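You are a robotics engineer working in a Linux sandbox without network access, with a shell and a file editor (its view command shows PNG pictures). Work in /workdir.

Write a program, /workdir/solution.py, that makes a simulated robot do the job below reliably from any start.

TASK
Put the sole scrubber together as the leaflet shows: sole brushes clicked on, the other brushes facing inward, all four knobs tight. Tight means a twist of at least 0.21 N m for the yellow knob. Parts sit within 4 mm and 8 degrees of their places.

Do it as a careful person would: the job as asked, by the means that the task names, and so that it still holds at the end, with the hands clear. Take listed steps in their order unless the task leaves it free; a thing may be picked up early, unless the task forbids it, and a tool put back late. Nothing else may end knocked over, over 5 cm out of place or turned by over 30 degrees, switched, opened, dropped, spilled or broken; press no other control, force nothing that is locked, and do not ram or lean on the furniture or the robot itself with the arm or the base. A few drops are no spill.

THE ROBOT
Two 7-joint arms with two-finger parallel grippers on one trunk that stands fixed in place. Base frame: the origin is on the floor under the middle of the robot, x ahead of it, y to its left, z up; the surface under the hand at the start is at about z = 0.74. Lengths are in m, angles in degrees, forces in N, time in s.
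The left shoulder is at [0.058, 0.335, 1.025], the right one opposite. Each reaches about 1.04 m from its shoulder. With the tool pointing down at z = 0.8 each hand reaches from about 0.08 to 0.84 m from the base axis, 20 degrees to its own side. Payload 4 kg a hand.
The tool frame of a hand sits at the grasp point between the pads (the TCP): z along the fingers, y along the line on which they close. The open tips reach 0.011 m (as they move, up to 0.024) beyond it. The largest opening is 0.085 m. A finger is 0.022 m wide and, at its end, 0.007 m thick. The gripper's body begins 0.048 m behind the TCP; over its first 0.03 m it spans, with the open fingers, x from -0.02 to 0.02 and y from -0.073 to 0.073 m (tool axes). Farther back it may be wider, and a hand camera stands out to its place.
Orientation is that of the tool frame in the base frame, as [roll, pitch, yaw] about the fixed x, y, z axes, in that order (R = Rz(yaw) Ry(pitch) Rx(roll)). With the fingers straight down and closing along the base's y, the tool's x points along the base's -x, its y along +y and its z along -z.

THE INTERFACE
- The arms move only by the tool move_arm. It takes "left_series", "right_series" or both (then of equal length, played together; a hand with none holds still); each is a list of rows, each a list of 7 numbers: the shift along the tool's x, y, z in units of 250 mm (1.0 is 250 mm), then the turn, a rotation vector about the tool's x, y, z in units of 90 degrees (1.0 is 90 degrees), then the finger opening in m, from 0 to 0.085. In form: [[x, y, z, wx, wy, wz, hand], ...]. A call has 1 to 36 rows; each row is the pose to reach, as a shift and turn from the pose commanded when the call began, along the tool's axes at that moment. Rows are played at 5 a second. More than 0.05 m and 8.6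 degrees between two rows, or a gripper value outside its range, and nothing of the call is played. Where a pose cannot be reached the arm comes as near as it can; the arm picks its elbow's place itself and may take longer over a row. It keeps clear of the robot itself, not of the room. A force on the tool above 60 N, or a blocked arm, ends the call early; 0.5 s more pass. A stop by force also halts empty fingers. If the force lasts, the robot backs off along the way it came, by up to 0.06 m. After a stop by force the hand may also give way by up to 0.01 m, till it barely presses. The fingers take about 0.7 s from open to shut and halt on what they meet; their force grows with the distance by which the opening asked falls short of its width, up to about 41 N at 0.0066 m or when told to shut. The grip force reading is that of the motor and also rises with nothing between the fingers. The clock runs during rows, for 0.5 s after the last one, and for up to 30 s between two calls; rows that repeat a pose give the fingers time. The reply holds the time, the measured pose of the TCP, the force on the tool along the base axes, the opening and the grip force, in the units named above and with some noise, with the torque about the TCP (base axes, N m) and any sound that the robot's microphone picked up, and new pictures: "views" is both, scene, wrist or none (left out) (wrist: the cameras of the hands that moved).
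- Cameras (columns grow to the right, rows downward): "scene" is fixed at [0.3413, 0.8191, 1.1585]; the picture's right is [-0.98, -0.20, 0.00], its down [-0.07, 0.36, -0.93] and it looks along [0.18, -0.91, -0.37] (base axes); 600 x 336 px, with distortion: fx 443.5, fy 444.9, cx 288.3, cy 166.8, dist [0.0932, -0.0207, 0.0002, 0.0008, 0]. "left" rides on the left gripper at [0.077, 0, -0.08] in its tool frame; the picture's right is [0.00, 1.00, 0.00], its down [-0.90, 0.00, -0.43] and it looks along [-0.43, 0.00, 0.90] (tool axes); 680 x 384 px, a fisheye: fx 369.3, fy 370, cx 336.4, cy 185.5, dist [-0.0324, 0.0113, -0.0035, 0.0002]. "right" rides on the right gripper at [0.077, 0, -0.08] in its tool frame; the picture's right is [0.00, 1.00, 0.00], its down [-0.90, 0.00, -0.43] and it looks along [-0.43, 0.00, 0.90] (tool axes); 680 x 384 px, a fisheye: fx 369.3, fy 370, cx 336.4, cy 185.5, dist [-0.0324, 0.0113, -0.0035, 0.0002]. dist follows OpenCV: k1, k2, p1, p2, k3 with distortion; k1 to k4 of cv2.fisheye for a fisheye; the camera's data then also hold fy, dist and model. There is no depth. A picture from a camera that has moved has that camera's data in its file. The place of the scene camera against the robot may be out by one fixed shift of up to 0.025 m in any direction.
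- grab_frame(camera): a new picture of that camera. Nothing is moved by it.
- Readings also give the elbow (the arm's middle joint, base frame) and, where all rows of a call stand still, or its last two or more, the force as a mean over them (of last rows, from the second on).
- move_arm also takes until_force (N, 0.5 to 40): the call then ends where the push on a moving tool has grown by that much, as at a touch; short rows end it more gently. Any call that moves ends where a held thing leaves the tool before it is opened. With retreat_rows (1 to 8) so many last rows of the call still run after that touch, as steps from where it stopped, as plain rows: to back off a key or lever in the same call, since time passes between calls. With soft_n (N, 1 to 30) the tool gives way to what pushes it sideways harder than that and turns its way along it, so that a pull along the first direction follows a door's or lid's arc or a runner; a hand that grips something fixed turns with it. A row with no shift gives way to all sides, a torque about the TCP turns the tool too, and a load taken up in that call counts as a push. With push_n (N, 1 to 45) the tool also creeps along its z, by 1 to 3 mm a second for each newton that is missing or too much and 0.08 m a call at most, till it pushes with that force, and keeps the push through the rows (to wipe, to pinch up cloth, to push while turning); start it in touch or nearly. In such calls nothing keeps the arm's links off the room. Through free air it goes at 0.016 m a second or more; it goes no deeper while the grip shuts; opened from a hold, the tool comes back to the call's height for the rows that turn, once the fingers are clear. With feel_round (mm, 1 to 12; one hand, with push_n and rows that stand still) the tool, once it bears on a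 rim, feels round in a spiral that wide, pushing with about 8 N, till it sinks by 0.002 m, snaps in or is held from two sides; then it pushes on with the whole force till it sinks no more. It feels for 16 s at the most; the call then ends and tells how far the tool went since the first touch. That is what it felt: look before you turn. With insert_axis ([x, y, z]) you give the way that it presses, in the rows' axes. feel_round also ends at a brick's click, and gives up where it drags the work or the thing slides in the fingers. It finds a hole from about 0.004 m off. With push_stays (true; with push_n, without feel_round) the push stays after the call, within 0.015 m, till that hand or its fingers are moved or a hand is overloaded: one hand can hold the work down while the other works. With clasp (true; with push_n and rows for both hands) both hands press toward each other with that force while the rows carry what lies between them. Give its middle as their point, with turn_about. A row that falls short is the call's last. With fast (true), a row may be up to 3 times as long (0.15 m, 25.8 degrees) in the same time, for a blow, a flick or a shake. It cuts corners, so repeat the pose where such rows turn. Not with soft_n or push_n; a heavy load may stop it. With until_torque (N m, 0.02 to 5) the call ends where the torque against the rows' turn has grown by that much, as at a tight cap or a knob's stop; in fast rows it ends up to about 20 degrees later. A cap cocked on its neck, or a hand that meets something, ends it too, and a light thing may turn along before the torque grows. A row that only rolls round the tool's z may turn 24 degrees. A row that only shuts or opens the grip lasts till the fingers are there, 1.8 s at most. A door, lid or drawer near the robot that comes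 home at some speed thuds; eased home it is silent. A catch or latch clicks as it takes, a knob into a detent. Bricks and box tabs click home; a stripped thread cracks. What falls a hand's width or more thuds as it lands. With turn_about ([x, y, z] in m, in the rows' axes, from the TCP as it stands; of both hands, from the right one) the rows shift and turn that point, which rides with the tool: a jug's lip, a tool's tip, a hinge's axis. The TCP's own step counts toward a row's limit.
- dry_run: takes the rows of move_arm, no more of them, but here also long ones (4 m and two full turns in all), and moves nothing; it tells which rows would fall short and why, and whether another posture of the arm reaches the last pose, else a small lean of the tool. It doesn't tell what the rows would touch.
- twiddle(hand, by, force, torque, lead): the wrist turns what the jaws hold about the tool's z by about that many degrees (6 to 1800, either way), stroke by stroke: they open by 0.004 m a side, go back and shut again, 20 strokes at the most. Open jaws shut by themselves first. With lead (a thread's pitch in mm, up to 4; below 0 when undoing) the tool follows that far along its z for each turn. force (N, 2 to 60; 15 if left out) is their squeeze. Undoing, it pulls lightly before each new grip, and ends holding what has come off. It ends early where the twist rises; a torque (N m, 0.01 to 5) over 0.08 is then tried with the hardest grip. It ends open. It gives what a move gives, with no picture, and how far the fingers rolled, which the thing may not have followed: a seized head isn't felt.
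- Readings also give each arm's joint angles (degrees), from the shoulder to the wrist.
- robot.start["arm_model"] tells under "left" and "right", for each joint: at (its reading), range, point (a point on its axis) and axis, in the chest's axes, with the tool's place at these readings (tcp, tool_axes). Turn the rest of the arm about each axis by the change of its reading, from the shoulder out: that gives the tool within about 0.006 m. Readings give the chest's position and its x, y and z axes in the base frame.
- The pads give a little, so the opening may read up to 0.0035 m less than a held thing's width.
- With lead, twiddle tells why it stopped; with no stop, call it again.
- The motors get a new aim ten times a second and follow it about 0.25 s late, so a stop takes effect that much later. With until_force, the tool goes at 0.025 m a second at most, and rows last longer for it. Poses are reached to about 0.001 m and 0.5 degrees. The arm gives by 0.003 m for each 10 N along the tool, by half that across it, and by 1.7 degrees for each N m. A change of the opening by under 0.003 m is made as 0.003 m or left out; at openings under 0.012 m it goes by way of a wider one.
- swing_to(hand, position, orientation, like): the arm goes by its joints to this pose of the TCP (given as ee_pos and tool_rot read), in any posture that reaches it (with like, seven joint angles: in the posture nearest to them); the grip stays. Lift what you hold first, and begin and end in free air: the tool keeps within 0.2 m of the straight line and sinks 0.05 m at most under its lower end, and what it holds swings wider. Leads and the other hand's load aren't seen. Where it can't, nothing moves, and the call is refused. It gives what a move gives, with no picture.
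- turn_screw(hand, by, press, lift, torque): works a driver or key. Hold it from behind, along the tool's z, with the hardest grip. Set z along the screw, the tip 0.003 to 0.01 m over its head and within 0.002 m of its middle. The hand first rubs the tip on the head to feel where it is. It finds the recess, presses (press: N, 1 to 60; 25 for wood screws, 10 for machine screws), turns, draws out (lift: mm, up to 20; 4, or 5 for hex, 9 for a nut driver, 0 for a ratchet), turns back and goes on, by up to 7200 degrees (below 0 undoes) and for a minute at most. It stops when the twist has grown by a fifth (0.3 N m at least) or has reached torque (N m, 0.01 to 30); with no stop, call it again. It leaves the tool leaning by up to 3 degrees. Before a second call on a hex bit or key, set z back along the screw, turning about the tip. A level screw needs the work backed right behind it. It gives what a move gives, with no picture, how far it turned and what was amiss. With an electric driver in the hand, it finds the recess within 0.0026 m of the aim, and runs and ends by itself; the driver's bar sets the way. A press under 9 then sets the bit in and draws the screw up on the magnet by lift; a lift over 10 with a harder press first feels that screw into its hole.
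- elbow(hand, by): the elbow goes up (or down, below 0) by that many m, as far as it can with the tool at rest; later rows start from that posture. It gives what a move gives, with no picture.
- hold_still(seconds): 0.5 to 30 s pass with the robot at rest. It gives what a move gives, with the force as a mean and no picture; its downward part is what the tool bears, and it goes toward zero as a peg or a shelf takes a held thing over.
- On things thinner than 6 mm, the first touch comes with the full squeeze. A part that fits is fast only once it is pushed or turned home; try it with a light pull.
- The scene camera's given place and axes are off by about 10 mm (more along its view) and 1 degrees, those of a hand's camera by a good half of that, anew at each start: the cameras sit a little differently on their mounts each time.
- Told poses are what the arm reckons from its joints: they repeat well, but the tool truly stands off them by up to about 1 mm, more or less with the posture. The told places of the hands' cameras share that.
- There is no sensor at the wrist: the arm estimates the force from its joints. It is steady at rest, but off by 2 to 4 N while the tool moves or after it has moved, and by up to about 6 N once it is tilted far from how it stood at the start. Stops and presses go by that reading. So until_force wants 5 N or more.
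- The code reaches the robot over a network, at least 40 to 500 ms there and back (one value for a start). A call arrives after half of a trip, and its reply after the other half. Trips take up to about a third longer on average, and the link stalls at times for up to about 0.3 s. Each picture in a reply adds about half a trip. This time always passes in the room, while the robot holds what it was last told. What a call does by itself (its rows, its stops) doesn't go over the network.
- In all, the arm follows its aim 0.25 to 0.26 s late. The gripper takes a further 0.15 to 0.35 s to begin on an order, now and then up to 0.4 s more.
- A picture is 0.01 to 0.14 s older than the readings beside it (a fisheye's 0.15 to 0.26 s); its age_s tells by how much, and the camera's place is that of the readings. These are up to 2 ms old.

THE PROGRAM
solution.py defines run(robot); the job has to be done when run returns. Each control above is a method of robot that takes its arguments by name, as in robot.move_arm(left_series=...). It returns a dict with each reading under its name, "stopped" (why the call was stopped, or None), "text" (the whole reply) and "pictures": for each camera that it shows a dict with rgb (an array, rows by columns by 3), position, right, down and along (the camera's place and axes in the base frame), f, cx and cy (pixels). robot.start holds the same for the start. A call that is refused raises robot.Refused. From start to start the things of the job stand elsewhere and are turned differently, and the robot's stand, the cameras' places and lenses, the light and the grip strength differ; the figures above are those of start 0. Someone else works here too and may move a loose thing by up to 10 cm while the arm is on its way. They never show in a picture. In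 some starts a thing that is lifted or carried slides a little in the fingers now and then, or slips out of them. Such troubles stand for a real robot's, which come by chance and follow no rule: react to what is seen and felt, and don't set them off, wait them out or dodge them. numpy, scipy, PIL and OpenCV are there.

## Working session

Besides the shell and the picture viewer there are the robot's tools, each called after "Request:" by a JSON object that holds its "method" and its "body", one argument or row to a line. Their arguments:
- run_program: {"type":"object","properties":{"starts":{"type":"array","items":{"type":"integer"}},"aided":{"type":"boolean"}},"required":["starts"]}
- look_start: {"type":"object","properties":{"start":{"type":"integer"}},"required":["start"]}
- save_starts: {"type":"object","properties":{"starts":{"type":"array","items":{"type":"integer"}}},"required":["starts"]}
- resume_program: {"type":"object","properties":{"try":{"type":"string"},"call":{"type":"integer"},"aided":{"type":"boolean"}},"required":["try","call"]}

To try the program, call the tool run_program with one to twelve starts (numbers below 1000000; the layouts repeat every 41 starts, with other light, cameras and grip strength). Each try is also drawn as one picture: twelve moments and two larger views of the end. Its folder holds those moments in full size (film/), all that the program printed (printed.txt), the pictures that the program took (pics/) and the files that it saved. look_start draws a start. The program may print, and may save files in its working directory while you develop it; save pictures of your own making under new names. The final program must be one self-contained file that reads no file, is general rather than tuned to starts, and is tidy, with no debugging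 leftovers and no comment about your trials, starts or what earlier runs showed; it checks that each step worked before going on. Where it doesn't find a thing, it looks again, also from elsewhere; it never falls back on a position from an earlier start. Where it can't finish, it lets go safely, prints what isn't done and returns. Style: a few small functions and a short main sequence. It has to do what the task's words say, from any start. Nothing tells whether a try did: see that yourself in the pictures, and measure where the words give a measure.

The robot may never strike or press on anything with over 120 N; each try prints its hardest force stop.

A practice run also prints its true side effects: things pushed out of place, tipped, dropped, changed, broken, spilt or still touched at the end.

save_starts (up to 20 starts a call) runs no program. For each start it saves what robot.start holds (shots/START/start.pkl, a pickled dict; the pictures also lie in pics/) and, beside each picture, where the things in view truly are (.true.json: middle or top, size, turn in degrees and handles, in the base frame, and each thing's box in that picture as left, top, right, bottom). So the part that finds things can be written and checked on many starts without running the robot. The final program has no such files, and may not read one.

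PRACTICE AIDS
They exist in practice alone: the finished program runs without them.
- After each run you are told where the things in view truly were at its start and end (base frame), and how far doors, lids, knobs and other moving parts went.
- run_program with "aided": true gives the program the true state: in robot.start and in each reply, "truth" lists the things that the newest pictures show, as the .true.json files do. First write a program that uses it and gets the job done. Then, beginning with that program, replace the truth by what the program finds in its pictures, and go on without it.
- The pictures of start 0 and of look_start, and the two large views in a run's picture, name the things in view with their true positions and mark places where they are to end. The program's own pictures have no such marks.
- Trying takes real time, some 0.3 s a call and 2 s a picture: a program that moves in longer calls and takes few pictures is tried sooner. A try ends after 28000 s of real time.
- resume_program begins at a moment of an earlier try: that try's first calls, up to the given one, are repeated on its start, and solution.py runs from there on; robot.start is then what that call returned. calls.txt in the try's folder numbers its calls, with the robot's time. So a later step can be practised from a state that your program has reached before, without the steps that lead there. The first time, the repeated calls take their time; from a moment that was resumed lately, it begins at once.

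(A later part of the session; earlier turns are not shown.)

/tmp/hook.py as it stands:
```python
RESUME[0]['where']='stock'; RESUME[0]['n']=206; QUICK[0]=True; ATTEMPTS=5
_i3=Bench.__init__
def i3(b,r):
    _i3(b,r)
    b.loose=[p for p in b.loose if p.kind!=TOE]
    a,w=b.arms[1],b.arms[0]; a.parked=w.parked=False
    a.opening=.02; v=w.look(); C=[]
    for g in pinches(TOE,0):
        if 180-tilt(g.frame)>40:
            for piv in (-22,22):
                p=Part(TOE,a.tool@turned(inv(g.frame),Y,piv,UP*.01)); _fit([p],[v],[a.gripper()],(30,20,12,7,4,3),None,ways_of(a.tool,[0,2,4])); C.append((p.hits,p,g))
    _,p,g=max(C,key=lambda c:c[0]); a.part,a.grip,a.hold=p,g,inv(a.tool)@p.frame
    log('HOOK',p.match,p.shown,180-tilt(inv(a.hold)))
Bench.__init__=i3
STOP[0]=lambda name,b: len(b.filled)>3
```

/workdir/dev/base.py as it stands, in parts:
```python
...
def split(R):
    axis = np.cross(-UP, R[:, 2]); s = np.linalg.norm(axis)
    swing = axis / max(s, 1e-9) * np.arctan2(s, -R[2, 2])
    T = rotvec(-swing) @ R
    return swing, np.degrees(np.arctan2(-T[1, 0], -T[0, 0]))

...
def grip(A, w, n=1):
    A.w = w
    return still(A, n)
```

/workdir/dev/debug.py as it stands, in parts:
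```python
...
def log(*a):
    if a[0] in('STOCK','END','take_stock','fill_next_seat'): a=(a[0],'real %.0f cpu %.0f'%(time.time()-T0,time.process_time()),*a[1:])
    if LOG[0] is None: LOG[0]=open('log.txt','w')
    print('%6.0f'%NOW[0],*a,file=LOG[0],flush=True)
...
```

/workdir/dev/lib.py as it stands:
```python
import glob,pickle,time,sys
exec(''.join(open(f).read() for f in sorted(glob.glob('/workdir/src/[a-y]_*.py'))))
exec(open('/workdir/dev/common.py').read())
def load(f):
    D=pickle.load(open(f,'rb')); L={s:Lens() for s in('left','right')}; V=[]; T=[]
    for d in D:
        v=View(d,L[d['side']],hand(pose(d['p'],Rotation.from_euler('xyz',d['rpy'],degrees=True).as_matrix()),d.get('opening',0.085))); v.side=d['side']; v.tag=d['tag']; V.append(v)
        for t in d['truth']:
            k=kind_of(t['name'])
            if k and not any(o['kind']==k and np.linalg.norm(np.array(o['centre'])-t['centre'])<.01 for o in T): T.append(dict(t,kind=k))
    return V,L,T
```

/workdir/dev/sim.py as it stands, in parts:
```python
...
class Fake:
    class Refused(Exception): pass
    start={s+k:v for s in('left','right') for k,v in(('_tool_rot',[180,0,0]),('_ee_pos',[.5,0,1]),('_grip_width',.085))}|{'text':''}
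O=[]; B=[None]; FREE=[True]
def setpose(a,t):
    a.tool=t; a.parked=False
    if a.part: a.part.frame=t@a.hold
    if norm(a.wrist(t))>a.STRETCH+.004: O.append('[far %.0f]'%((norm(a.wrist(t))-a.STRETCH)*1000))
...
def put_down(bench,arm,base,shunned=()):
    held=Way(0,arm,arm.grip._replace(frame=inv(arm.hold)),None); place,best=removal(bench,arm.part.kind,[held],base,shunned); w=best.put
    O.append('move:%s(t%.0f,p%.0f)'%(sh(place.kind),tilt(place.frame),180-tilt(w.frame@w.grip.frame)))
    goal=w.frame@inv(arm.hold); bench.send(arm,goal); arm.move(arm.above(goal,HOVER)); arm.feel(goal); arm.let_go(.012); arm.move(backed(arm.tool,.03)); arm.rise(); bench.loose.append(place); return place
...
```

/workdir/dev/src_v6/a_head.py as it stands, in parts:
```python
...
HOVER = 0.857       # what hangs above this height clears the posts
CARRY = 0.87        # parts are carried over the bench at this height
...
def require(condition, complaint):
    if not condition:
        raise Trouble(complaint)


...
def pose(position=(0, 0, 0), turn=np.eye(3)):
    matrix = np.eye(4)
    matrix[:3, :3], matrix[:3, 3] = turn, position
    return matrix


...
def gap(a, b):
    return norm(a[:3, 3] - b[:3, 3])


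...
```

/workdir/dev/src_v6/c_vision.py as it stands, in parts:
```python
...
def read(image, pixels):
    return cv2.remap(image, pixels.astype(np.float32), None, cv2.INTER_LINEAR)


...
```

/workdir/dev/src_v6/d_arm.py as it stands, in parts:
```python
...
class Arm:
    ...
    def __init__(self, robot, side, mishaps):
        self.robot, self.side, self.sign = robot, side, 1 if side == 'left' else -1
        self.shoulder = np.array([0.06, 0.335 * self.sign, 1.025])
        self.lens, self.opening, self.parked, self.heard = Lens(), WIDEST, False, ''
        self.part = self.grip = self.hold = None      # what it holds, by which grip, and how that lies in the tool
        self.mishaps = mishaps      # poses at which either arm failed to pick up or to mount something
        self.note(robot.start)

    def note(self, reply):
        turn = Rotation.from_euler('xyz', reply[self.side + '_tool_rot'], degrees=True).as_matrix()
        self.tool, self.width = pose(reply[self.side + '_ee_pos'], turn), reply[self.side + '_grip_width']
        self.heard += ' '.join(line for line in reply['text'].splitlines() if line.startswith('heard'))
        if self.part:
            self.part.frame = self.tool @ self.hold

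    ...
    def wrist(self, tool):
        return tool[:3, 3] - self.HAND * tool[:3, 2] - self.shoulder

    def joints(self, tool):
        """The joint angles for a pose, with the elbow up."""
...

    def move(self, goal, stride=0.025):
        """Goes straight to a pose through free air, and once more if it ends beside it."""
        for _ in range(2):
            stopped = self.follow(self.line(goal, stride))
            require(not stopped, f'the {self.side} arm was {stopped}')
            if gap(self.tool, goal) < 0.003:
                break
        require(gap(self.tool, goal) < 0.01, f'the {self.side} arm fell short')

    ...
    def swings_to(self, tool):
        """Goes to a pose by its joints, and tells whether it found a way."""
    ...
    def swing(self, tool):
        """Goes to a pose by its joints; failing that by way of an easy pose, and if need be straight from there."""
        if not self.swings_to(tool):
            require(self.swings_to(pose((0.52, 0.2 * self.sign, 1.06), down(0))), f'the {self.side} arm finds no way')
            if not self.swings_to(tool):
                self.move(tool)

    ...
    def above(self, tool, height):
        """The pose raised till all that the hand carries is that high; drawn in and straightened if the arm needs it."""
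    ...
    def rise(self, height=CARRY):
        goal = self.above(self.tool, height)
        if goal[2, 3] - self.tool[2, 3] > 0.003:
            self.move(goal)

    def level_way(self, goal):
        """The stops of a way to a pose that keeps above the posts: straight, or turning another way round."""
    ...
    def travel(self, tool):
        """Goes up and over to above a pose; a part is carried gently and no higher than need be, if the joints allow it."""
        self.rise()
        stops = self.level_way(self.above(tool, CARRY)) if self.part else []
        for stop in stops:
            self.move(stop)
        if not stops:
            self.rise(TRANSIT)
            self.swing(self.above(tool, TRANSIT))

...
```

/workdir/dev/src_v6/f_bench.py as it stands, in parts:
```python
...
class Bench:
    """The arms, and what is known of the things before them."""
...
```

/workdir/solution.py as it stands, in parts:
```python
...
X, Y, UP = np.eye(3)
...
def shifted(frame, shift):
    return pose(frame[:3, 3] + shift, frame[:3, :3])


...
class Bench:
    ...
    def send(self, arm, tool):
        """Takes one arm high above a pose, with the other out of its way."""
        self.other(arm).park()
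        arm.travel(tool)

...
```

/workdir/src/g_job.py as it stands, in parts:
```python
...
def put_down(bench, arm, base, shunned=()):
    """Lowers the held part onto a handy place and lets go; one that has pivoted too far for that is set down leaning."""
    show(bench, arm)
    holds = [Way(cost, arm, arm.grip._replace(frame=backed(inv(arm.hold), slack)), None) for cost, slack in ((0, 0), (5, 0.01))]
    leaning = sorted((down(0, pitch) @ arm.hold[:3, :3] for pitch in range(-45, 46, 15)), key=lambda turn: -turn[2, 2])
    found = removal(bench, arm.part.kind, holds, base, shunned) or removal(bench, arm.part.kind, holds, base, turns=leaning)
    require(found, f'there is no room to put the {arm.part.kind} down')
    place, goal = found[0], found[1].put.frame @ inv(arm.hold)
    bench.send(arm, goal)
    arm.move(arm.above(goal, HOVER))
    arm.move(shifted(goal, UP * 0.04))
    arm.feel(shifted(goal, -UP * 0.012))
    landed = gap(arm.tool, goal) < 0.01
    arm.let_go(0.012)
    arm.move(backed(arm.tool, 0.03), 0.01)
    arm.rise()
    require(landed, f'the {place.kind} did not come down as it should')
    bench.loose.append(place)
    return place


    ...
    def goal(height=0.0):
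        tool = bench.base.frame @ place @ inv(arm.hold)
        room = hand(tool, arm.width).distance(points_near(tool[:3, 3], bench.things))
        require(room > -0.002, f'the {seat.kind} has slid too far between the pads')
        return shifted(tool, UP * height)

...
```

```bash
cd /workdir && cat > dev/t27.py <<'E'
exec(open('/workdir/dev/sim.py').read().split('import os; TIGHT')[0])
import re
b=Bench(Fake); R=[]
for f in sorted(glob.glob('runs/*/log.txt')):
    for l in open(f):
        m=re.search(r'#\d+ (swing|move_) ([lr]) .*?\[([-\d.]+), ([-\d.]+), ([-\d.]+)\] \[([-\d]+), ([-\d]+), ([-\d]+)\] w .* J \[([-\d]+), ([-\d]+), ([-\d]+)\]',l)
        if m:
            a=b.arms[m.group(2)=='r']; v=[float(x) for x in m.groups()[2:]]
            t=pose(v[:3],Rotation.from_euler('xyz',v[3:6],degrees=True).as_matrix()); j=a.joints(t); w=a.wrist(t)+a.shoulder
            if j[0]>42: R.append((j[0],m.group(1),m.group(2),j.round().astype(int).tolist(),w.round(2).tolist(),v[6:],f[5:18]))
R.sort(key=lambda r:-r[0])
S=[r for r in R if r[1]=='swing']; print(len(S))
for r in S[:40]: print(*r[1:])
print('moves'); seen=set()
for r in [r for r in R if r[1]!='swing']:
    if r[-1] not in seen: seen.add(r[-1]); print(*r[1:])
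    if len(seen)>14: break
E
python3 dev/t27.py; grep -B3 -A3 REFUSED runs/044_start49/log.txt | cut -c1-200; grep -l REFUSED runs/*/log.txt
```

```text
176
swing l [69, 51, 0, 65, 52, 77, -114] [0.28, -0.23, 1.15] [2.0, 51.0, -113.0] 044_start49/l
swing r [62, 53, 0, 40, 0, 87, -66] [0.36, 0.24, 1.26] [0.0, 0.0, -66.0] 044_start49/l
swing r [60, 47, 0, 51, 0, 81, -60] [0.37, 0.2, 1.26] [-1.0, 1.0, -60.0] 046_start83/l
swing r [60, 47, 0, 51, 0, 81, -60] [0.37, 0.2, 1.26] [-1.0, 1.0, -60.0] 041_start42/l
swing r [59, 54, 0, 37, 0, 88, 62] [0.39, 0.23, 1.26] [-2.0, 2.0, 61.0] 045_start59/l
swing l [57, 48, 0, 51, 0, 82, 79] [0.4, -0.19, 1.26] [0.0, 1.0, 78.0] 045_start62/l
swing l [57, 48, 0, 49, 0, 82, -57] [0.4, -0.19, 1.26] [-1.0, 0.0, -57.0] 045_start59/l
swing r [57, 44, 0, 61, 18, 65, -63] [0.39, 0.16, 1.25] [1.0, 18.0, -63.0] 042_start47/l
swing l [57, 51, 0, 44, 0, 85, 95] [0.41, -0.2, 1.26] [-2.0, 2.0, 95.0] 040_start69/l
swing r [56, 51, 0, 47, 0, 82, 39] [0.42, 0.19, 1.25] [-2.0, 2.0, 39.0] 046_start70/l
swing r [55, 62, 0, 22, 0, 96, -47] [0.46, 0.22, 1.25] [0.0, 0.0, -47.0] 041_start42/l
swing r [55, 62, 0, 22, 0, 95, -47] [0.46, 0.22, 1.25] [-1.0, 1.0, -47.0] 046_start83/l
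swing r [54, 42, 0, 62, 0, 76, 28] [0.4, 0.14, 1.26] [-1.0, 1.0, 28.0] 040_start63/l
swing r [54, 40, 0, 65, 0, 75, 37] [0.4, 0.13, 1.26] [-2.0, 1.0, 37.0] 045_start65/l
swing r [54, 48, 0, 50, 0, 82, -59] [0.43, 0.17, 1.26] [0.0, 0.0, -59.0] 042_start47/l
swing l [54, 43, 0, 59, 0, 78, 66] [0.41, -0.15, 1.26] [-2.0, 2.0, 66.0] 042_start43/l
swing r [53, 50, 0, 46, 0, 84, 41] [0.44, 0.17, 1.26] [-1.0, 1.0, 40.0] 046_start85/l
swing r [53, 45, 0, 55, 0, 79, 59] [0.43, 0.15, 1.26] [-2.0, 1.0, 59.0] 042_start48/l
swing l [53, 38, 0, 69, 0, 73, -53] [0.4, -0.11, 1.26] [0.0, 0.0, -52.0] 046_start83/l
swing l [52, 38, 0, 69, 0, 73, -52] [0.4, -0.11, 1.26] [0.0, 0.0, -52.0] 041_start42/l
swing r [52, 34, 0, 77, 0, 69, -22] [0.38, 0.08, 1.26] [-1.0, 0.0, -22.0] 045_start62/l
swing l [52, 40, 0, 67, 9, 67, 125] [0.41, -0.12, 1.26] [-1.0, 9.0, 126.0] 046_start97/l
swing r [52, 50, 0, 47, 0, 84, -37] [0.45, 0.16, 1.26] [0.0, 0.0, -37.0] 045_start62/l
swing r [52, 38, 0, 69, 0, 73, 97] [0.41, 0.11, 1.26] [-1.0, 1.0, 97.0] 046_start83/l
swing r [52, 38, 0, 69, 0, 73, 97] [0.41, 0.11, 1.26] [-3.0, 2.0, 96.0] 041_start42/l
swing l [52, 40, 0, 67, 0, 74, 18] [0.41, -0.11, 1.26] [-2.0, 1.0, 18.0] 044_start49/l
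swing l [51, 46, 0, 54, -2, 70, 9] [0.44, -0.14, 1.26] [-3.0, 0.0, 8.0] 044_start52/l
swing r [51, 38, 0, 70, 0, 72, -41] [0.41, 0.1, 1.26] [-1.0, 1.0, -41.0] 042_start43/l
swing r [51, 38, 0, 69, 0, 72, -41] [0.41, 0.1, 1.26] [-1.0, 1.0, -41.0] 043_start43/l
swing l [51, 29, 0, 86, 11, 64, -85] [0.37, -0.04, 1.26] [0.0, 11.0, -85.0] 046_start83/l
swing l [51, 58, 0, 30, 0, 92, 129] [0.49, -0.18, 1.26] [-3.0, 3.0, 129.0] 045_start61/l
swing l [51, 58, 0, 30, 0, 92, 129] [0.49, -0.18, 1.26] [-2.0, 2.0, 130.0] 039_start20/l
swing r [50, 36, 0, 73, 0, 71, -50] [0.41, 0.08, 1.26] [-2.0, 1.0, -51.0] 044_start49/l
swing l [50, 33, 0, 79, 0, 68, 21] [0.39, -0.06, 1.26] [0.0, 0.0, 22.0] 040_start63/l
swing l [50, 48, 0, 51, 0, 82, 70] [0.46, -0.14, 1.26] [-2.0, 2.0, 70.0] 042_start47/l
swing l [50, 37, 0, 71, 0, 72, 42] [0.42, -0.09, 1.26] [-2.0, 2.0, 41.0] 045_start65/l
swing l [49, 31, 0, 84, 0, 65, 51] [0.39, -0.05, 1.25] [-2.0, 1.0, 50.0] 042_start43/l
swing l [49, 41, 0, 63, 0, 76, 71] [0.44, -0.11, 1.26] [-2.0, 1.0, 70.0] 039_start25/l
swing l [49, 41, 0, 63, 0, 76, 71] [0.44, -0.11, 1.26] [-2.0, 1.0, 70.0] 046_start66/l
swing r [49, 30, 0, 86, 0, 64, -55] [0.38, 0.04, 1.25] [0.0, 0.0, -54.0] 045_start65/l
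moves
move_ l [69, 56, 0, 70, 54, 71, -121] [0.28, -0.23, 1.08] [3.0, 52.0, -121.0] 044_start49/l
move_ r [67, 41, 0, 66, 44, 54, 119] [0.28, 0.2, 1.25] [123.0, -86.0, -175.0] 055_start137/
move_ r [60, 54, 0, 63, 0, 63, -60] [0.37, 0.2, 1.14] [-1.0, 1.0, -60.0] 046_start83/l
move_ r [59, 54, 0, 63, 0, 64, -59] [0.38, 0.2, 1.13] [-1.0, 1.0, -60.0] 041_start42/l
move_ r [59, 59, 0, 51, 0, 70, 61] [0.4, 0.23, 1.13] [-2.0, 2.0, 60.0] 045_start59/l
move_ l [57, 58, 0, 65, 0, 57, 80] [0.4, -0.19, 1.08] [-1.0, 1.0, 79.0] 045_start62/l
move_ l [57, 58, 0, 58, 0, 65, 97] [0.41, -0.2, 1.12] [-2.0, 2.0, 96.0] 040_start69/l
move_ r [57, 48, 0, 68, 21, 54, -67] [0.39, 0.16, 1.17] [2.0, 19.0, -66.0] 042_start47/l
move_ r [56, 59, 0, 61, 0, 60, 40] [0.41, 0.19, 1.08] [-1.0, 1.0, 40.0] 046_start70/l
move_ l [55, 59, 0, 45, 28, 60, 112] [0.44, -0.21, 1.16] [-20.0, 47.0, 106.0] 050_start36/l
move_ l [54, 41, 0, 104, 14, 29, 34] [0.33, -0.04, 1.09] [6.0, 7.0, 41.0] 042_start43/l
move_ r [54, 54, 0, 75, 0, 51, 25] [0.4, 0.14, 1.08] [-1.0, 2.0, 24.0] 040_start63/l
move_ r [54, 48, 0, 75, 0, 57, 37] [0.4, 0.13, 1.13] [-2.0, 2.0, 36.0] 045_start65/l
move_ r [53, 53, 0, 55, 0, 73, 40] [0.44, 0.17, 1.19] [-2.0, 1.0, 40.0] 046_start85/l
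move_ r [53, 49, 0, 63, 0, 69, 59] [0.43, 0.15, 1.19] [-2.0, 2.0, 58.0] 042_start48/l
   776 put_down left base
   776 show left
   778    #320 move_ l  [0.5295, -0.1088, 0.9555] [-180, -50, 25] w 0.0206 F [0, -2, 1] J [3, 51, -110]  
   778 REFUSED swing_to it found no way there; nothing moved
   784    #322 swing l  [0.5204, 0.2, 1.0598] [-180, 0, 0] w 0.0199 F [0, -1, -1] J [-1, 0, -16]  
   792    #323 swing l  [0.4307, 0.011, 0.9549] [-180, -50, -120] w 0.0199 F [-1, -1, 0] J [1, -50, 132]  
   794    #324 move_ l  [0.4309, 0.0118, 0.8821] [180, -50, -120] w 0.0199 F [-1, -2, 0] J [0, -51, 138]  
runs/031_start23/log.txt
runs/034_start23/log.txt
runs/035_start19/log.txt
runs/036_start27/log.txt
runs/044_start49/log.txt
runs/049_start36/log.txt
runs/050_start36/log.txt
runs/055_start137/log.txt
```

```bash
cd /workdir && python3 - <<'E'
def sub(f,a,b):
    s=open(f).read(); assert s.count(a)==1,(f,a,s.count(a)); open(f,'w').write(s.replace(a,b))
f='src/d_arm.py'
sub(f,'''        self.heard += ' '.join(''','''        self.contorted = np.abs(reply[self.side + '_joint angles'] - self.joints(self.tool)).max() > 60
        self.heard += ' '.join(''')
sub(f,'''    def move(self, goal, stride=0.025):''','''    def move(self, goal, stride=0.025, slack=0.01):''')
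sub(f,'''        require(gap(self.tool, goal) < 0.01, f'the {self.side} arm fell short')''','''        require(gap(self.tool, goal) < slack, f'the {self.side} arm fell short')''')
sub(f,'''        """Goes to a pose by its joints; failing that by way of an easy pose, and if need be straight from there."""''','''        """Goes to a pose by its joints; failing that by way of an easy pose, and if need be in straight lines from there."""''')
sub(f,'''            if not self.swings_to(tool):
                self.move(tool)
''','''            for stop in [] if self.swings_to(tool) else self.level_way(tool) or [tool]:
                self.move(stop)
''')
sub(f,'''        if goal[2, 3] - self.tool[2, 3] > 0.003:
            self.move(goal)
''','''        if goal[2, 3] - self.tool[2, 3] > 0.003:
            self.move(goal, slack=height - HOVER)
''')
sub(f,'''self.level_way(self.above(tool, CARRY)) if self.part else []''','''self.level_way(self.above(tool, CARRY)) if self.part and not self.contorted else []''')
E
sed -i "s/('_grip_width',.085))}/('_grip_width',.085),('_joint angles',[0]*7))}/" dev/sim.py
sed -i "s/^def setpose(a,t):/def setpose(a,t):\n    a.contorted=False/" dev/sim.py
dev/res.sh 054_start137 140 "$(cat /tmp/hook.py)"
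```

```text
1732 solution.py
```

Request:
{"method": "resume_program", "body": {
  "try": "052_start137",
  "call": 206,
  "aided": true
}}

```text
start 137: the program ran to its end; ended at 1159 s after 242 calls; force stops 0; side effects: none; picture: runs/056_start137/film.png
truly, at the start (base frame, m): scrubber base middle [0.676, 0.072, 0.792], turned -88.0 degrees; red toe brush middle [0.583, 0.353, 0.758], turned -108.0 degrees; blue side brush middle [0.701, -0.106, 0.76], turned -77.0 degrees; blue side brush middle [0.685, -0.238, 0.76], turned 144.0 degrees; spacer sleeve middle [0.52, 0.153, 0.759], turned 131.0 degrees; spacer sleeve middle [0.507, -0.137, 0.759], turned 37.0 degrees; spacer sleeve middle [0.519, 0.211, 0.759], turned 103.0 degrees; spacer sleeve middle [0.822, -0.04, 0.759], turned 131.0 degrees; black sole brush middle [0.727, 0.253, 0.758], turned -88.0 degrees; cream sole brush middle [0.801, 0.369, 0.758], turned -92.0 degrees; black sole brush middle [0.771, 0.31, 0.758], turned -81.0 degrees; yellow knob middle [0.567, 0.236, 0.75], turned -121.0 degrees; yellow knob middle [0.474, 0.393, 0.75], turned -97.0 degrees; yellow knob middle [0.552, -0.196, 0.75], turned -39.0 degrees; yellow knob middle [0.502, 0.001, 0.75], turned -56.0 degrees; lace spool middle [0.635, -0.39, 0.752], turned 90.0 degrees
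truly, at the end (base frame, m): scrubber base middle [0.632, 0.073, 0.792], turned -88.0 degrees; red toe brush middle [0.716, 0.075, 0.8], turned -88.0 degrees; blue side brush middle [0.701, -0.106, 0.76], turned -77.0 degrees; blue side brush middle [0.685, -0.238, 0.76], turned 144.0 degrees; spacer sleeve middle [0.475, -0.002, 0.759], turned -110.0 degrees; spacer sleeve middle [0.507, -0.137, 0.759], turned 37.0 degrees; spacer sleeve middle [0.519, 0.211, 0.759], turned 103.0 degrees; spacer sleeve middle [0.822, -0.04, 0.759], turned 131.0 degrees; black sole brush middle [0.619, 0.12, 0.772], turned -88.0 degrees; cream sole brush middle [0.62, 0.073, 0.772], turned -89.0 degrees; black sole brush middle [0.622, 0.026, 0.772], turned -88.0 degrees; yellow knob middle [0.567, 0.236, 0.75], turned -121.0 degrees; yellow knob middle [0.474, 0.393, 0.75], turned -97.0 degrees; yellow knob middle [0.552, -0.196, 0.75], turned -39.0 degrees; yellow knob middle [0.477, -0.223, 0.75], turned 180.0 degrees; sole scrubber leaflet middle [0.992, -0.005, 0.873], turned -99.0 degrees
truly, parts that move: brown carton right bottom flap turns from 90 (shut) to 0 (open) degrees: -0 at the start, -0 to -0 on the way, -0 at the end; brown carton back bottom flap turns from 90 (shut) to 0 (open) degrees: 0 at the start, 0 to 0 on the way, 0 at the end
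the toe brush slipped out of the fingers
the fingers did not close on the toe brush as they should
the toe brush did not come down as it should
dev stop
```

```bash
cd /workdir && grep -v "^\s*\(black\|cream\|knob\|sleeve\|side\|base\|holder\)" runs/056_start137/log.txt | sed 's/stopped in row \([0-9]*\) ([a-z]* hand): the force on the tool changed.*/TOUCH \1/; s/  */ /g; s/move_ //' | cut -c1-170 | grep -v "look [lr] pic\|swing [lr]" | head -230
```

```text
 0 HOOK 0.9882352941176471 85 60.179050091597716
 0 free_hands
 470 #208 l [0.5822, 0.1253, 1.0784] [135, 0, 0] w 0.0852 F [0, 1, -1] J [0, -46, 12] 
 470 put_down right base
 470 show right
 474 #210 r [0.5799, -0.03, 0.9907] [-158, 0, 0] w 0.032 F [1, 1, 0] J [-2, -22, -12] 
 478 CHECK toe brush moved 0.8 0.2,-1.8,-0.4 y0 t-0 m0.99/86 
 478 INHAND before 0.8,-2.1,0.2 y0 t-0 m0.99/85 
 486 #214 r [0.3961, 0.0047, 0.9775] [-159, 19, 97] w 0.032 F [0, 1, -2] J [-14, 9, 42] 
 491 #215 r [0.4853, 0.3177, 0.9664] [180, 45, -180] w 0.032 F [2, 0, 0] J [-7, 52, 95] 
 492 #216 r [0.4848, 0.3178, 0.9536] [-180, 45, 180] w 0.032 F [1, -1, 0] J [-7, 52, 94] 
 493 #217 r [0.4854, 0.3181, 0.8758] [-180, 45, -180] w 0.032 F [-2, 0, 0] J [-5, 54, 87] 
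 496 #218 r {'until_force': 6} [0.4858, 0.3181, 0.8392] [-180, 46, -180] w 0.032 F [0, 2, 0] J [-4, 55, 83] TOUCH 12
 498 #219 r [0.485, 0.3176, 0.839] [180, 45, 180] w 0.044 F [0, 1, -1] J [-4, 55, 83] 
 499 #220 r [0.4635, 0.3176, 0.86] [180, 45, 180] w 0.044 F [1, 1, -1] J [-4, 54, 82] 
 500 #221 r [0.4637, 0.3179, 0.8938] [180, 45, 180] w 0.044 F [0, 0, 0] J [-5, 53, 85] 
 500 STATE 221 stock
 500 take_stock real 33 cpu 3
 502 #222 r [0.4636, 0.318, 0.8936] [180, 45, 180] w 0.0848 F [0, 0, 0] J [-5, 53, 85] 
 503 #223 r [0.4642, 0.3179, 0.9537] [179, 45, 180] w 0.0848 F [0, -1, -1] J [-6, 52, 91] 
 601 STOCK real 177 cpu 44 
 toe brush [0.529 0.32 0.786] 0.9,0.7,4.0 y0 t0 m0.79/751 
 601 STATE 259 stocked
 601 STATE 259 fill
 601 fill_next_seat real 177 cpu 44
 601 CHOSE toe brush [0.529 0.32 0.786] left p10 left p10 cost 2.3
 601 pick toe brush
 633 #260 l [0.3602, 0.5002, 1.1003] [180, 0, 30] w 0.0424 F [0, 0, -1] J [7, -1, 1] 
 638 CHECK toe brush moved 0.9 1.6,0.0,4.0 y-1 t0 m0.81/132 
 640 #264 l [0.5428, 0.3187, 0.8808] [180, 10, -4] w 0.0424 F [-1, -1, -1] J [0, 0, 2] 
 641 #265 l [0.5409, 0.3181, 0.8766] [180, 10, -4] w 0.0424 F [0, -1, 0] J [0, 0, 2] 
 641 CHECK toe brush moved 0.8 1.0,0.5,4.0 y-1 t0 m0.77/133 
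 643 #267 l [0.5392, 0.3194, 0.8625] [180, 10, -4] w 0.0424 F [-1, 0, 1] J [0, 0, 2] 
 646 #268 l {'until_force': 6} [0.5328, 0.3188, 0.8216] [-180, 10, -4] w 0.0424 F [-1, 1, 1] J [0, 1, 2] 
 647 #269 l [0.5328, 0.3189, 0.8227] [-180, 10, -4] w 0.032 F [0, 1, 2] J [0, 1, 2] 
 649 #270 l [0.5326, 0.3189, 0.9092] [-180, 10, -4] w 0.0204 F [-1, 0, 0] J [0, 1, 2] stopped in row 5 (left hand): the held thing left the tool; the commanded pose is no
 649 TROUBLE the toe brush slipped out of the fingers
 649 free_hands
 649 STATE 270 stock
 649 take_stock real 212 cpu 45
 650 #271 l [0.5329, 0.319, 0.9094] [-180, 10, -4] w 0.0852 F [-1, 1, -1] J [0, 1, 2] 
 652 #272 l [0.5324, 0.3192, 0.9421] [-180, 10, -4] w 0.0852 F [0, 0, -2] J [0, 1, 2] 
 791 STOCK real 390 cpu 96 
 toe brush [0.539 0.446 0.771] -0.4,9.5,-15.1 y0 t-70 m0.80/615 
 ODD red toe brush [0.538, 0.44, 0.778] yaw -171.0 tilt 126
 791 STATE 313 stocked
 791 STATE 313 fill
 791 fill_next_seat real 390 cpu 96
 791 CHOSE toe brush [0.539 0.446 0.771] left p34 right p42 cost 6.6
 791 pick toe brush
 810 CHECK toe brush moved 0.9 -0.1,8.8,-15.1 y1 t-70 m0.70/98 
 812 #317 l [0.5456, 0.4081, 0.8939] [-147, 2, 10] w 0.0852 F [-1, 0, 0] J [2, 32, -34] 
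 813 #318 l [0.5463, 0.4089, 0.8242] [-146, 1, 10] w 0.0852 F [-1, -1, 0] J [3, 33, -39] 
 813 CHECK toe brush moved 0.6 -0.6,9.2,-15.1 y1 t-70 m0.71/98 
 815 #320 l [0.5441, 0.4182, 0.8116] [-146, 1, 10] w 0.0852 F [-1, -2, 0] J [4, 34, -40] 
 815 straddle left toe brush
 816 #321 l [0.5443, 0.4187, 0.7956] [-136, 1, 10] w 0.0852 F [-2, 0, 0] J [8, 37, -46] 
 818 #322 l {'until_force': 6} [0.5415, 0.4274, 0.7834] [-137, 1, 10] w 0.0852 F [-1, 0, 0] J [8, 38, -47] 
 819 #323 l [0.5411, 0.4337, 0.7876] [-136, 1, 10] w 0.0852 F [-1, -2, 0] J [9, 38, -46] 
 824 #324 l {'until_force': 15} [0.5389, 0.4412, 0.7854] [-146, 2, 10] w 0.0852 F [-1, -1, 0] J [3, 36, -41] 
 825 #325 l {'until_force': 15} [0.5393, 0.4441, 0.7819] [-146, 1, 10] w 0.0856 F [-1, -2, 2] J [4, 37, -42] 
 826 #326 l [0.5385, 0.4448, 0.782] [-146, 1, 10] w 0.0856 F [-1, -2, 2] J [4, 36, -42] 
 828 #327 l [0.5386, 0.4446, 0.9062] [-146, 1, 10] w 0.0856 F [-1, -2, -2] J [2, 33, -32] 
 828 hand_over left
 828 show left
 833 #328 l [0.5799, 0.0307, 0.9899] [158, 0, 0] w 0.0848 F [-1, -1, -2] J [-24, -6, -23] 
 836 CHECK toe brush moved 9.3 -1.9,-7.6,-20.4 y1 t42 m0.75/85 
 836 INHAND before 0.9,-4.3,-12.2 y0 t42 m0.71/98 TAKEN
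 845 #332 l [0.5195, -0.0089, 1.0112] [-158, 45, 139] w 0.0848 F [0, 1, -2] J [-17, -63, -99] 
 846 #333 r [0.3597, -0.5, 1.0999] [-180, 0, -30] w 0.042 F [2, 0, 0] J [6, 0, 1] 
 852 #335 r [0.4924, -0.1458, 1.1049] [-134, -19, -1] w 0.042 F [-1, -3, -1] J [-7, -53, 37] 
 852 CHECK toe brush moved 0.0 6.5,-16.6,-12.8 y-0 t-33 m0.30/135 AGAINST
 853 #337 r [0.5064, -0.1065, 1.069] [-134, -19, -1] w 0.042 F [0, 0, -1] J [-10, -56, 38] 
 853 CHECK toe brush moved 0.0 6.5,-16.6,-12.8 y-0 t-33 m0.25/137 AGAINST
 855 #339 r [0.5091, -0.0961, 1.0598] [-134, -19, -1] w 0.042 F [1, 0, -2] J [-10, -58, 39] 
 858 #340 r {'until_force': 6} [0.5196, -0.0674, 1.0326] [-134, -19, -1] w 0.042 F [2, -1, 0] J [-12, -60, 41] 
 859 #341 r [0.5184, -0.0649, 1.0347] [-134, -19, 0] w 0.0208 F [-2, 2, 2] J [-12, -60, 41] 
 862 #342 r [0.518, -0.0646, 1.0362] [-133, -19, 0] w 0.0424 F [1, 0, -1] J [-12, -61, 42] 
 862 TROUBLE the fingers did not close on the toe brush as they should
 863 #343 r [0.5073, -0.1033, 1.0657] [-134, -19, -1] w 0.0424 F [0, -1, -1] J [-10, -56, 39] 
 864 #344 r [0.5064, -0.1009, 1.068] [-133, -20, -1] w 0.0424 F [0, -2, -2] J [-10, -57, 40] 
 866 #345 r [0.4891, -0.26, 1.1182] [-134, -19, -1] w 0.0424 F [2, 2, 0] J [-1, -49, 45] 
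 866 free_hands
 866 put_down left base
 866 show left
 875 #347 l [0.5802, 0.0299, 0.9903] [158, 0, 0] w 0.0848 F [-1, 0, -2] J [-22, -7, -22] 
 878 CHECK toe brush moved 1.7 0.0,-7.8,-20.4 y1 t42 m0.66/95 
 878 INHAND before -1.6,-7.3,-19.0 y-1 t42 m0.25/137 TAKEN
 887 #351 l [0.6958, 0.2531, 0.9129] [-180, 6, -90] w 0.0848 F [-1, 0, -1] J [-27, 28, 69] 
 888 #352 l [0.695, 0.2528, 0.8994] [180, 7, -90] w 0.0848 F [-1, 1, -1] J [-26, 29, 68] 
 890 #353 l [0.6954, 0.253, 0.8232] [180, 7, -90] w 0.0848 F [-1, 0, -2] J [-25, 30, 66] 
 894 #354 l {'until_force': 6} [0.695, 0.2536, 0.7705] [-180, 6, -90] w 0.0848 F [0, -2, -1] J [-24, 31, 64] 
 895 #355 l [0.695, 0.2535, 0.7705] [-180, 6, -90] w 0.0852 F [0, -2, 0] J [-24, 31, 64] 
 897 #356 l [0.6947, 0.2498, 0.8003] [-180, 6, -90] w 0.0852 F [-1, 0, -1] J [-24, 30, 65] 
 898 #357 l [0.6962, 0.2497, 0.8818] [-180, 6, -90] w 0.0852 F [0, 1, 0] J [-25, 28, 68] 
 898 TROUBLE the toe brush did not come down as it should
 898 free_hands
 898 STATE 357 stock
 898 take_stock real 498 cpu 100
 900 #358 r [0.36, -0.5002, 1.0999] [-180, 0, -30] w 0.0852 F [1, 1, -3] J [4, 0, 0] 
 903 #360 l [0.6956, 0.2499, 0.9417] [-180, 6, -90] w 0.0852 F [1, -1, 0] J [-26, 27, 70] 
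 1047 STOCK real 665 cpu 153 
 toe brush [0.696 0.255 0.756] 0.4,-0.4,0.5 y-0 t0 m0.65/1466 
 ODD red toe brush [0.696, 0.255, 0.756] yaw 90.0 tilt 90
 1047 STATE 401 stocked
 1047 STATE 401 fill
 1047 fill_next_seat real 665 cpu 153
 1047 CHOSE toe brush [0.696 0.255 0.756] left p0 right p30 cost 5.3
 1047 pick toe brush
 1056 #402 l [0.3603, 0.5004, 1.1007] [180, 0, 30] w 0.0512 F [0, 0, -1] J [-1, 0, 0] 
 1068 CHECK toe brush moved 1.3 1.3,0.3,0.5 y-0 t0 m0.62/168 
 1069 #406 l [0.6797, 0.2337, 0.8775] [-180, 0, 90] w 0.0512 F [0, 0, 0] J [1, -1, -98] 
 1071 #407 l [0.6796, 0.2325, 0.8323] [180, 0, 90] w 0.0512 F [0, -1, -2] J [1, -1, -98] 
 1071 CHECK toe brush moved 0.2 1.2,0.1,0.5 y0 t0 m0.64/157 
 1072 #409 l [0.6792, 0.2334, 0.8176] [180, 0, 90] w 0.0512 F [0, 0, -1] J [1, -1, -98] 
 1075 #410 l {'until_force': 6} [0.6787, 0.233, 0.7775] [180, 0, 90] w 0.0512 F [0, 0, -1] J [2, -2, -98] 
 1076 #411 l [0.6786, 0.233, 0.7777] [-180, 0, 90] w 0.038 F [0, 0, 0] J [2, -1, -98] 
 1078 #412 l [0.6792, 0.2332, 0.9076] [-180, 0, 90] w 0.038 F [-1, 0, -1] J [0, 0, -98] 
 1078 hand_over left
 1078 show left
 1082 #413 l [0.5802, 0.0297, 0.9897] [158, 0, 0] w 0.038 F [0, 0, -1] J [-31, 0, -27] 
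 1086 CHECK toe brush moved 4.0 -3.3,-0.0,-3.3 y-1 t-0 m0.71/127 
 1086 INHAND before -0.8,1.2,-0.4 y-1 t-0 m0.64/157 TAKEN
 1094 #417 l [0.4831, 0.0685, 1.0255] [-165, -16, 100] w 0.038 F [-1, -1, -2] J [3, 0, -133] 
 1098 #418 l [0.5612, -0.0051, 1.0628] [-125, 17, -158] w 0.038 F [-1, 1, -3] J [-10, -85, -140] 
 1100 #419 r [0.36, -0.5001, 1.1] [180, 0, -30] w 0.0424 F [-1, 0, -1] J [4, 0, 0] 
 1106 #421 r [0.4713, -0.1319, 1.1074] [-135, -40, 0] w 0.0424 F [1, -1, -2] J [-12, -72, 68] 
 1106 CHECK toe brush moved 6.2 -2.4,0.4,-0.7 y-0 t-0 m0.81/134 
 1108 #423 r [0.4918, -0.0927, 1.0755] [-134, -40, 0] w 0.0424 F [2, 1, -1] J [-16, -81, 74] 
 1108 CHECK toe brush moved 0.1 -2.4,0.4,-0.7 y-0 t-0 m0.70/125 
 1110 #425 r [0.4978, -0.0807, 1.0683] [-134, -40, 0] w 0.0424 F [-1, 0, -1] J [-17, -83, 76] 
 1113 #426 r {'until_force': 6} [0.5163, -0.0524, 1.0464] [-135, -40, 0] w 0.0424 F [0, -1, 0] J [-19, -92, 84] 
 1114 #427 r [0.5162, -0.0525, 1.0467] [-135, -41, 0] w 0.032 F [-1, 0, 0] J [-19, -92, 84] 
 1115 #428 l [0.5614, -0.0051, 1.0625] [-125, 17, -158] w 0.052 F [-1, 0, -2] J [-10, -85, -140] 
 1118 #429 l [0.5387, 0.0302, 1.0891] [-125, 17, -158] w 0.052 F [0, 1, -2] J [-8, -79, -145] 
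 1120 #430 l [0.5152, 0.1651, 1.1164] [-125, 17, -158] w 0.052 F [-1, 1, 0] J [2, -69, -143] 
 1120 mount toe brush
 1120 show right
 1131 #432 r [0.5796, -0.0302, 0.9893] [-158, 0, 0] w 0.032 F [0, 0, 2] J [13, -30, -7] 
 1134 CHECK toe brush moved 1.7 0.0,0.3,0.4 y-0 t-1 m0.72/138 
 1134 INHAND before -1.7,0.5,0.0 y-0 t-1 m0.70/125 
 1142 #436 r [0.7156, 0.0365, 0.95] [-180, -30, 91] w 0.032 F [0, 0, -1] J [-8, -22, 73] 
 1143 #437 r [0.6989, 0.0319, 1.0097] [-180, -30, 92] w 0.032 F [1, 0, 0] J [-8, -21, 71] 
 1143 CHECK base moved 0.9 0.2,-1.4,0.0 y-0 t0 m0.87/114 
 1145 #439 r [0.717, 0.0364, 0.9371] [-180, -30, 92] w 0.032 F [1, 0, 0] J [-9, -21, 74] 
 1146 #440 r [0.7176, 0.037, 0.8743] [-180, -30, 92] w 0.032 F [1, -2, 0] J [-9, -21, 78] 
 1146 CHECK base moved 0.2 0.4,-1.4,0.0 y-0 t0 m0.88/107 
 1148 #442 r [0.7175, 0.0371, 0.8696] [-180, -30, 92] w 0.032 F [1, -1, 0] J [-10, -21, 79] 
 1148 slide_on right
 1152 #443 r {'until_force': 6} [0.7167, 0.037, 0.8578] [-180, -31, 92] w 0.032 F [-2, -1, 2] J [-10, -21, 80] 
 1154 #444 r {'until_force': 6} [0.7165, 0.0369, 0.8376] [-180, -30, 92] w 0.032 F [-2, -1, -1] J [-10, -21, 80] TOUCH 7
 1154 SLID toe brush True [-0.9 -0.2 -0.3] turn 0.6
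 1154 finish_step toe brush right
 1155 #445 r [0.7178, 0.0366, 0.8377] [180, -30, 92] w 0.0412 F [0, 0, -1] J [-10, -21, 80] 
 1158 #446 r [0.7184, 0.0068, 0.8896] [180, -30, 92] w 0.0412 F [0, 0, -2] J [-10, -21, 80] 
 1158 SEATED toe brush miss 1.8 -5.1,-0.4,0.6 y0 t5 m0.82/130
 1159 #448 r [0.7182, 0.007, 0.8947] [180, -30, 92] w 0.0412 F [0, 1, -3] J [-10, -21, 80] 
 1159 END real 788 cpu 155
```

View /workdir/runs/056_start137/film.png

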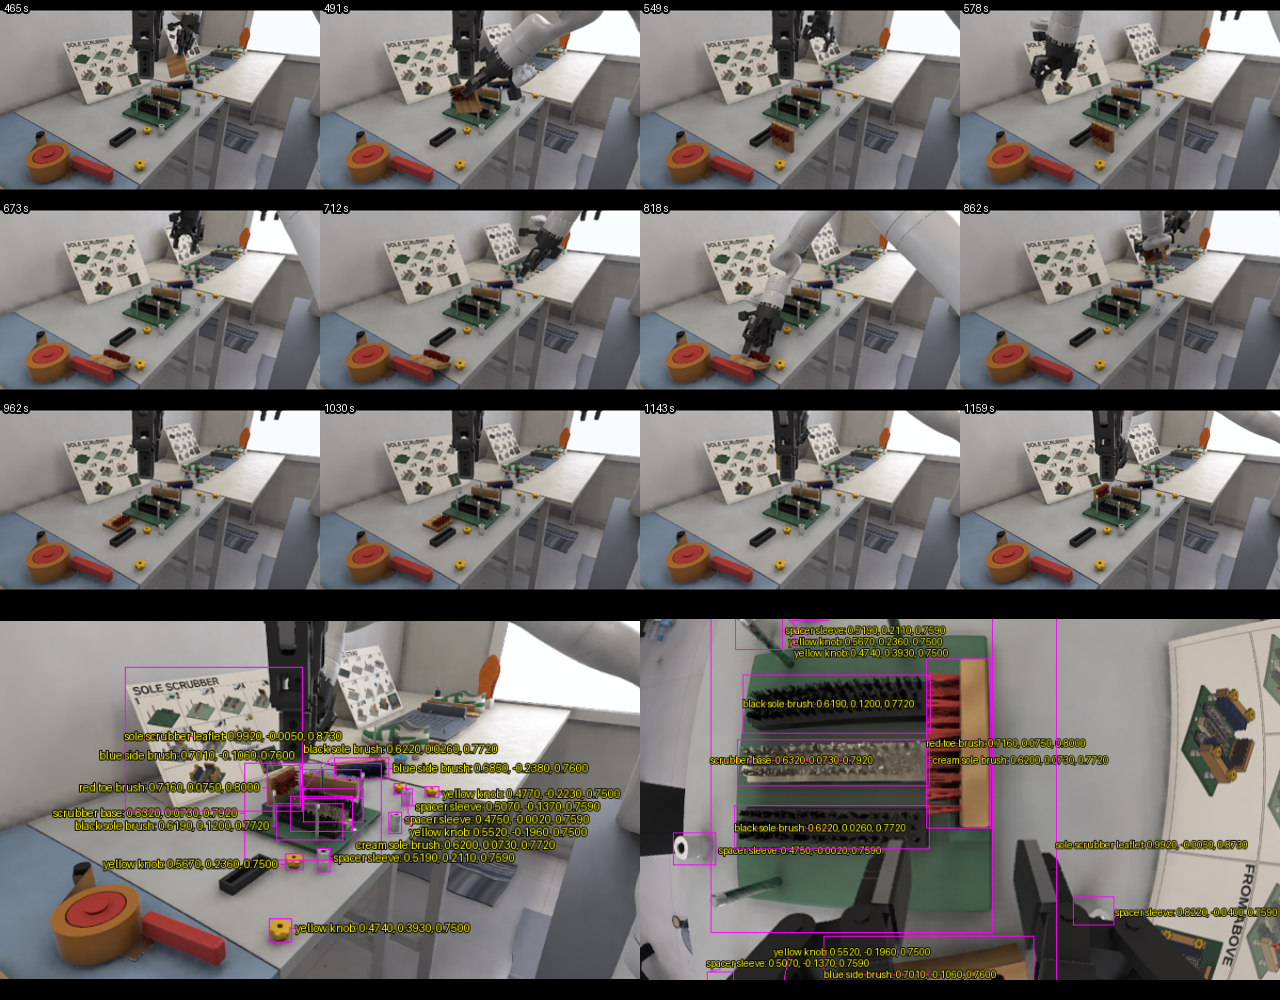

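```bash
cd /workdir && python3 - <<'E'
def sub(f,a,b):
    s=open(f).read(); assert s.count(a)==1,(f,a,s.count(a)); open(f,'w').write(s.replace(a,b))
f='src/g_job.py'
sub(f,'''    place, goal = found[0], found[1].put.frame @ inv(arm.hold)
    bench.send(arm, goal)
    arm.move(arm.above(goal, HOVER))
    arm.move(shifted(goal, UP * 0.04))
''','''    place, (_, _, way) = found
    goal = way.frame @ inv(arm.hold)
    arm.mishaps.append(way.frame @ way.grip.frame)
    bench.send(arm, goal)
    arm.move(arm.above(goal, HOVER))
    arm.move(shifted(goal, UP * 0.04))
    arm.mishaps.pop()
''')
sub('src/d_arm.py','# poses at which either arm failed to pick up or to mount something','# poses at which either arm failed to pick up, put down or mount something')
E
sed -i 's/place,best=removal(bench,arm.part.kind,\[held\],base,shunned); w=best.put/place,best=removal(bench,arm.part.kind,[held],base,shunned); w=best.put/' dev/sim.py
(timeout 280 python3 dev/sim.py $(seq 0 14) > /tmp/s1.txt 2>&1 & timeout 280 python3 dev/sim.py $(seq 15 29) > /tmp/s2.txt 2>&1; wait); cat /tmp/s1.txt /tmp/s2.txt | cut -c1-200; timeout 200 python3 dev/t25.py 4 | grep -c TROUBLE; ./make.sh; python3 -m pyflakes solution.py 2>&1 | head; awk 'length>130' solution.py | wc -l
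```

```text
 0 pass:toe 8s
 1 DRAG5 pass:toe 9s
 2 pass:toe 8s
 3 move:black(t0,p30) pass:toe move:knob(t0,p10) 9s
 4 DRAG1 pass:toe 6s
 5 DRAG2 move:black(t0,p0) 11s
 6 move:knob(t0,p20) 7s
 7 DRAG3 pass:toe 6s
 8 7s
 9 pass:toe 7s
 10 move:sleeve(t0,p0) move:sleeve(t0,p0) move:sleeve(t0,p0) move:knob(t0,p0) DRAG8 pass:toe 23s
 11 DRAG4 move:side(t0,p0) 10s
 12 move:knob(t0,p0) DRAG2 9s
 13 pass:toe 7s
 14 move:sleeve(t0,p0) move:knob(t0,p0) DRAG4 pass:toe move:knob(t0,p10) 12s
 15 DRAG4 pass:toe move:knob(t0,p10) 9s
 16 pass:toe 8s
 17 7s
 18 pass:toe move:side(t0,p0) 8s
 19 6s
 20 8s
 21 move:black(t0,p20) 11s
 22 5s
 23 move:knob(t0,p0) DRAG4 move:sleeve(t0,p30) move:toe(t0,p20) move:side(t0,p0) 17s
 24 pass:toe 8s
 25 8s
 26 DRAG1 7s
 27 DRAG3 pass:toe 6s
 28 6s
 29 pass:toe move:side(t0,p10) move:knob(t0,p10) 8s
0
1567 solution.py
python3.13: No module named pyflakes
0
```

```bash
cd /workdir && cat > dev/t28.py <<'E'
exec(open('/workdir/dev/sim.py').read().split('import os; TIGHT')[0])
import re
b=Bench(Fake); R=[]
for f in sorted(glob.glob('runs/04[0-6]*/log.txt')):
    for l in open(f):
        m=re.search(r'#\d+ (swing|move_) ([lr]) .*?\[([-\d.]+), ([-\d.]+), ([-\d.]+)\] \[([-\d]+), ([-\d]+), ([-\d]+)\] w (\S+) .* J \[([-\d]+), ([-\d]+), ([-\d]+)\]',l)
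        if m and float(l.split()[0])>100:
            a=b.arms[m.group(2)=='r']; v=[float(x) for x in m.groups()[2:]]
            t=pose(v[:3],Rotation.from_euler('xyz',v[3:6],degrees=True).as_matrix()); j=a.joints(t)
            R.append((np.abs(j[2::2]-v[7:]).max(),f[5:17],l[:130].strip()))
d=np.array([r[0] for r in R]); print(len(d),(d>30).sum(),(d>45).sum(),(d>60).sum())
for r in sorted(R,key=lambda r:-r[0])[:12]: print(round(r[0]),*r[1:])
E
python3 dev/t28.py; rm -rf dev/src_v7; cp -r src dev/src_v7; grep -n "dev\|debug\|log(" solution.py | head
```

```text
10812 452 33 13
334 042_start48/ 1566    #523 move_ r {'until_force': 6} [0.5638, -0.1734, 0.8659] [180, 0, -180] w 0.0423 F [0, -1, 0] J [42, -32, -172]
333 042_start48/ 1635    #527 move_ r {'until_force': 6} [0.5631, -0.1738, 0.864] [180, 0, -179] w 0.0423 F [2, -1, 0] J [45, -34, -170]
332 042_start48/ 1669    #529 move_ r {'until_force': 6} [0.5629, -0.1735, 0.862] [-180, 0, -180] w 0.0423 F [1, -2, 0] J [45, -34, -170]
332 042_start48/ 1601    #525 move_ r {'until_force': 6} [0.5632, -0.1734, 0.8644] [180, 0, -180] w 0.0423 F [0, -1, 1] J [44, -33, -170]
331 042_start48/ 1737    #533 move_ r {'until_force': 6} [0.5635, -0.1737, 0.861] [-180, 0, -180] w 0.0423 F [2, -1, 1] J [46, -35, -169]
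331 042_start48/ 1703    #531 move_ r {'until_force': 6} [0.5631, -0.1736, 0.8611] [180, 0, -180] w 0.0423 F [0, 0, 0] J [46, -35, -169]
329 042_start43/ 940    #404 move_ r {'until_force': 6} [0.5291, -0.1714, 0.8631] [-180, 0, 179] w 0.0425 F [0, 0, 0] J [49, -36, -169]
329 042_start43/ 872    #400 move_ r {'until_force': 6} [0.5289, -0.1712, 0.8655] [180, 0, 179] w 0.0425 F [1, 0, 2] J [49, -36, -169]
329 042_start43/ 906    #402 move_ r {'until_force': 6} [0.5284, -0.1709, 0.8642] [-180, 0, 179] w 0.0425 F [0, -1, 2] J [50, -37, -169]
328 042_start43/ 1006    #408 move_ r {'until_force': 6} [0.5287, -0.1714, 0.8608] [-180, 0, 179] w 0.0425 F [2, 0, 1] J [50, -37, -168]
328 042_start43/ 973    #406 move_ r {'until_force': 6} [0.5288, -0.1709, 0.8621] [-180, 0, 179] w 0.0425 F [1, 0, 0] J [50, -37, -168]
328 042_start43/ 1039    #410 move_ r {'until_force': 6} [0.5279, -0.1706, 0.8602] [180, 0, 179] w 0.0425 F [1, 1, 2] J [49, -36, -168]
353:        logs = np.log(cv2.GaussianBlur(self.picture['rgb'].astype(np.float32) + 10, (0, 0), 0.7))
```

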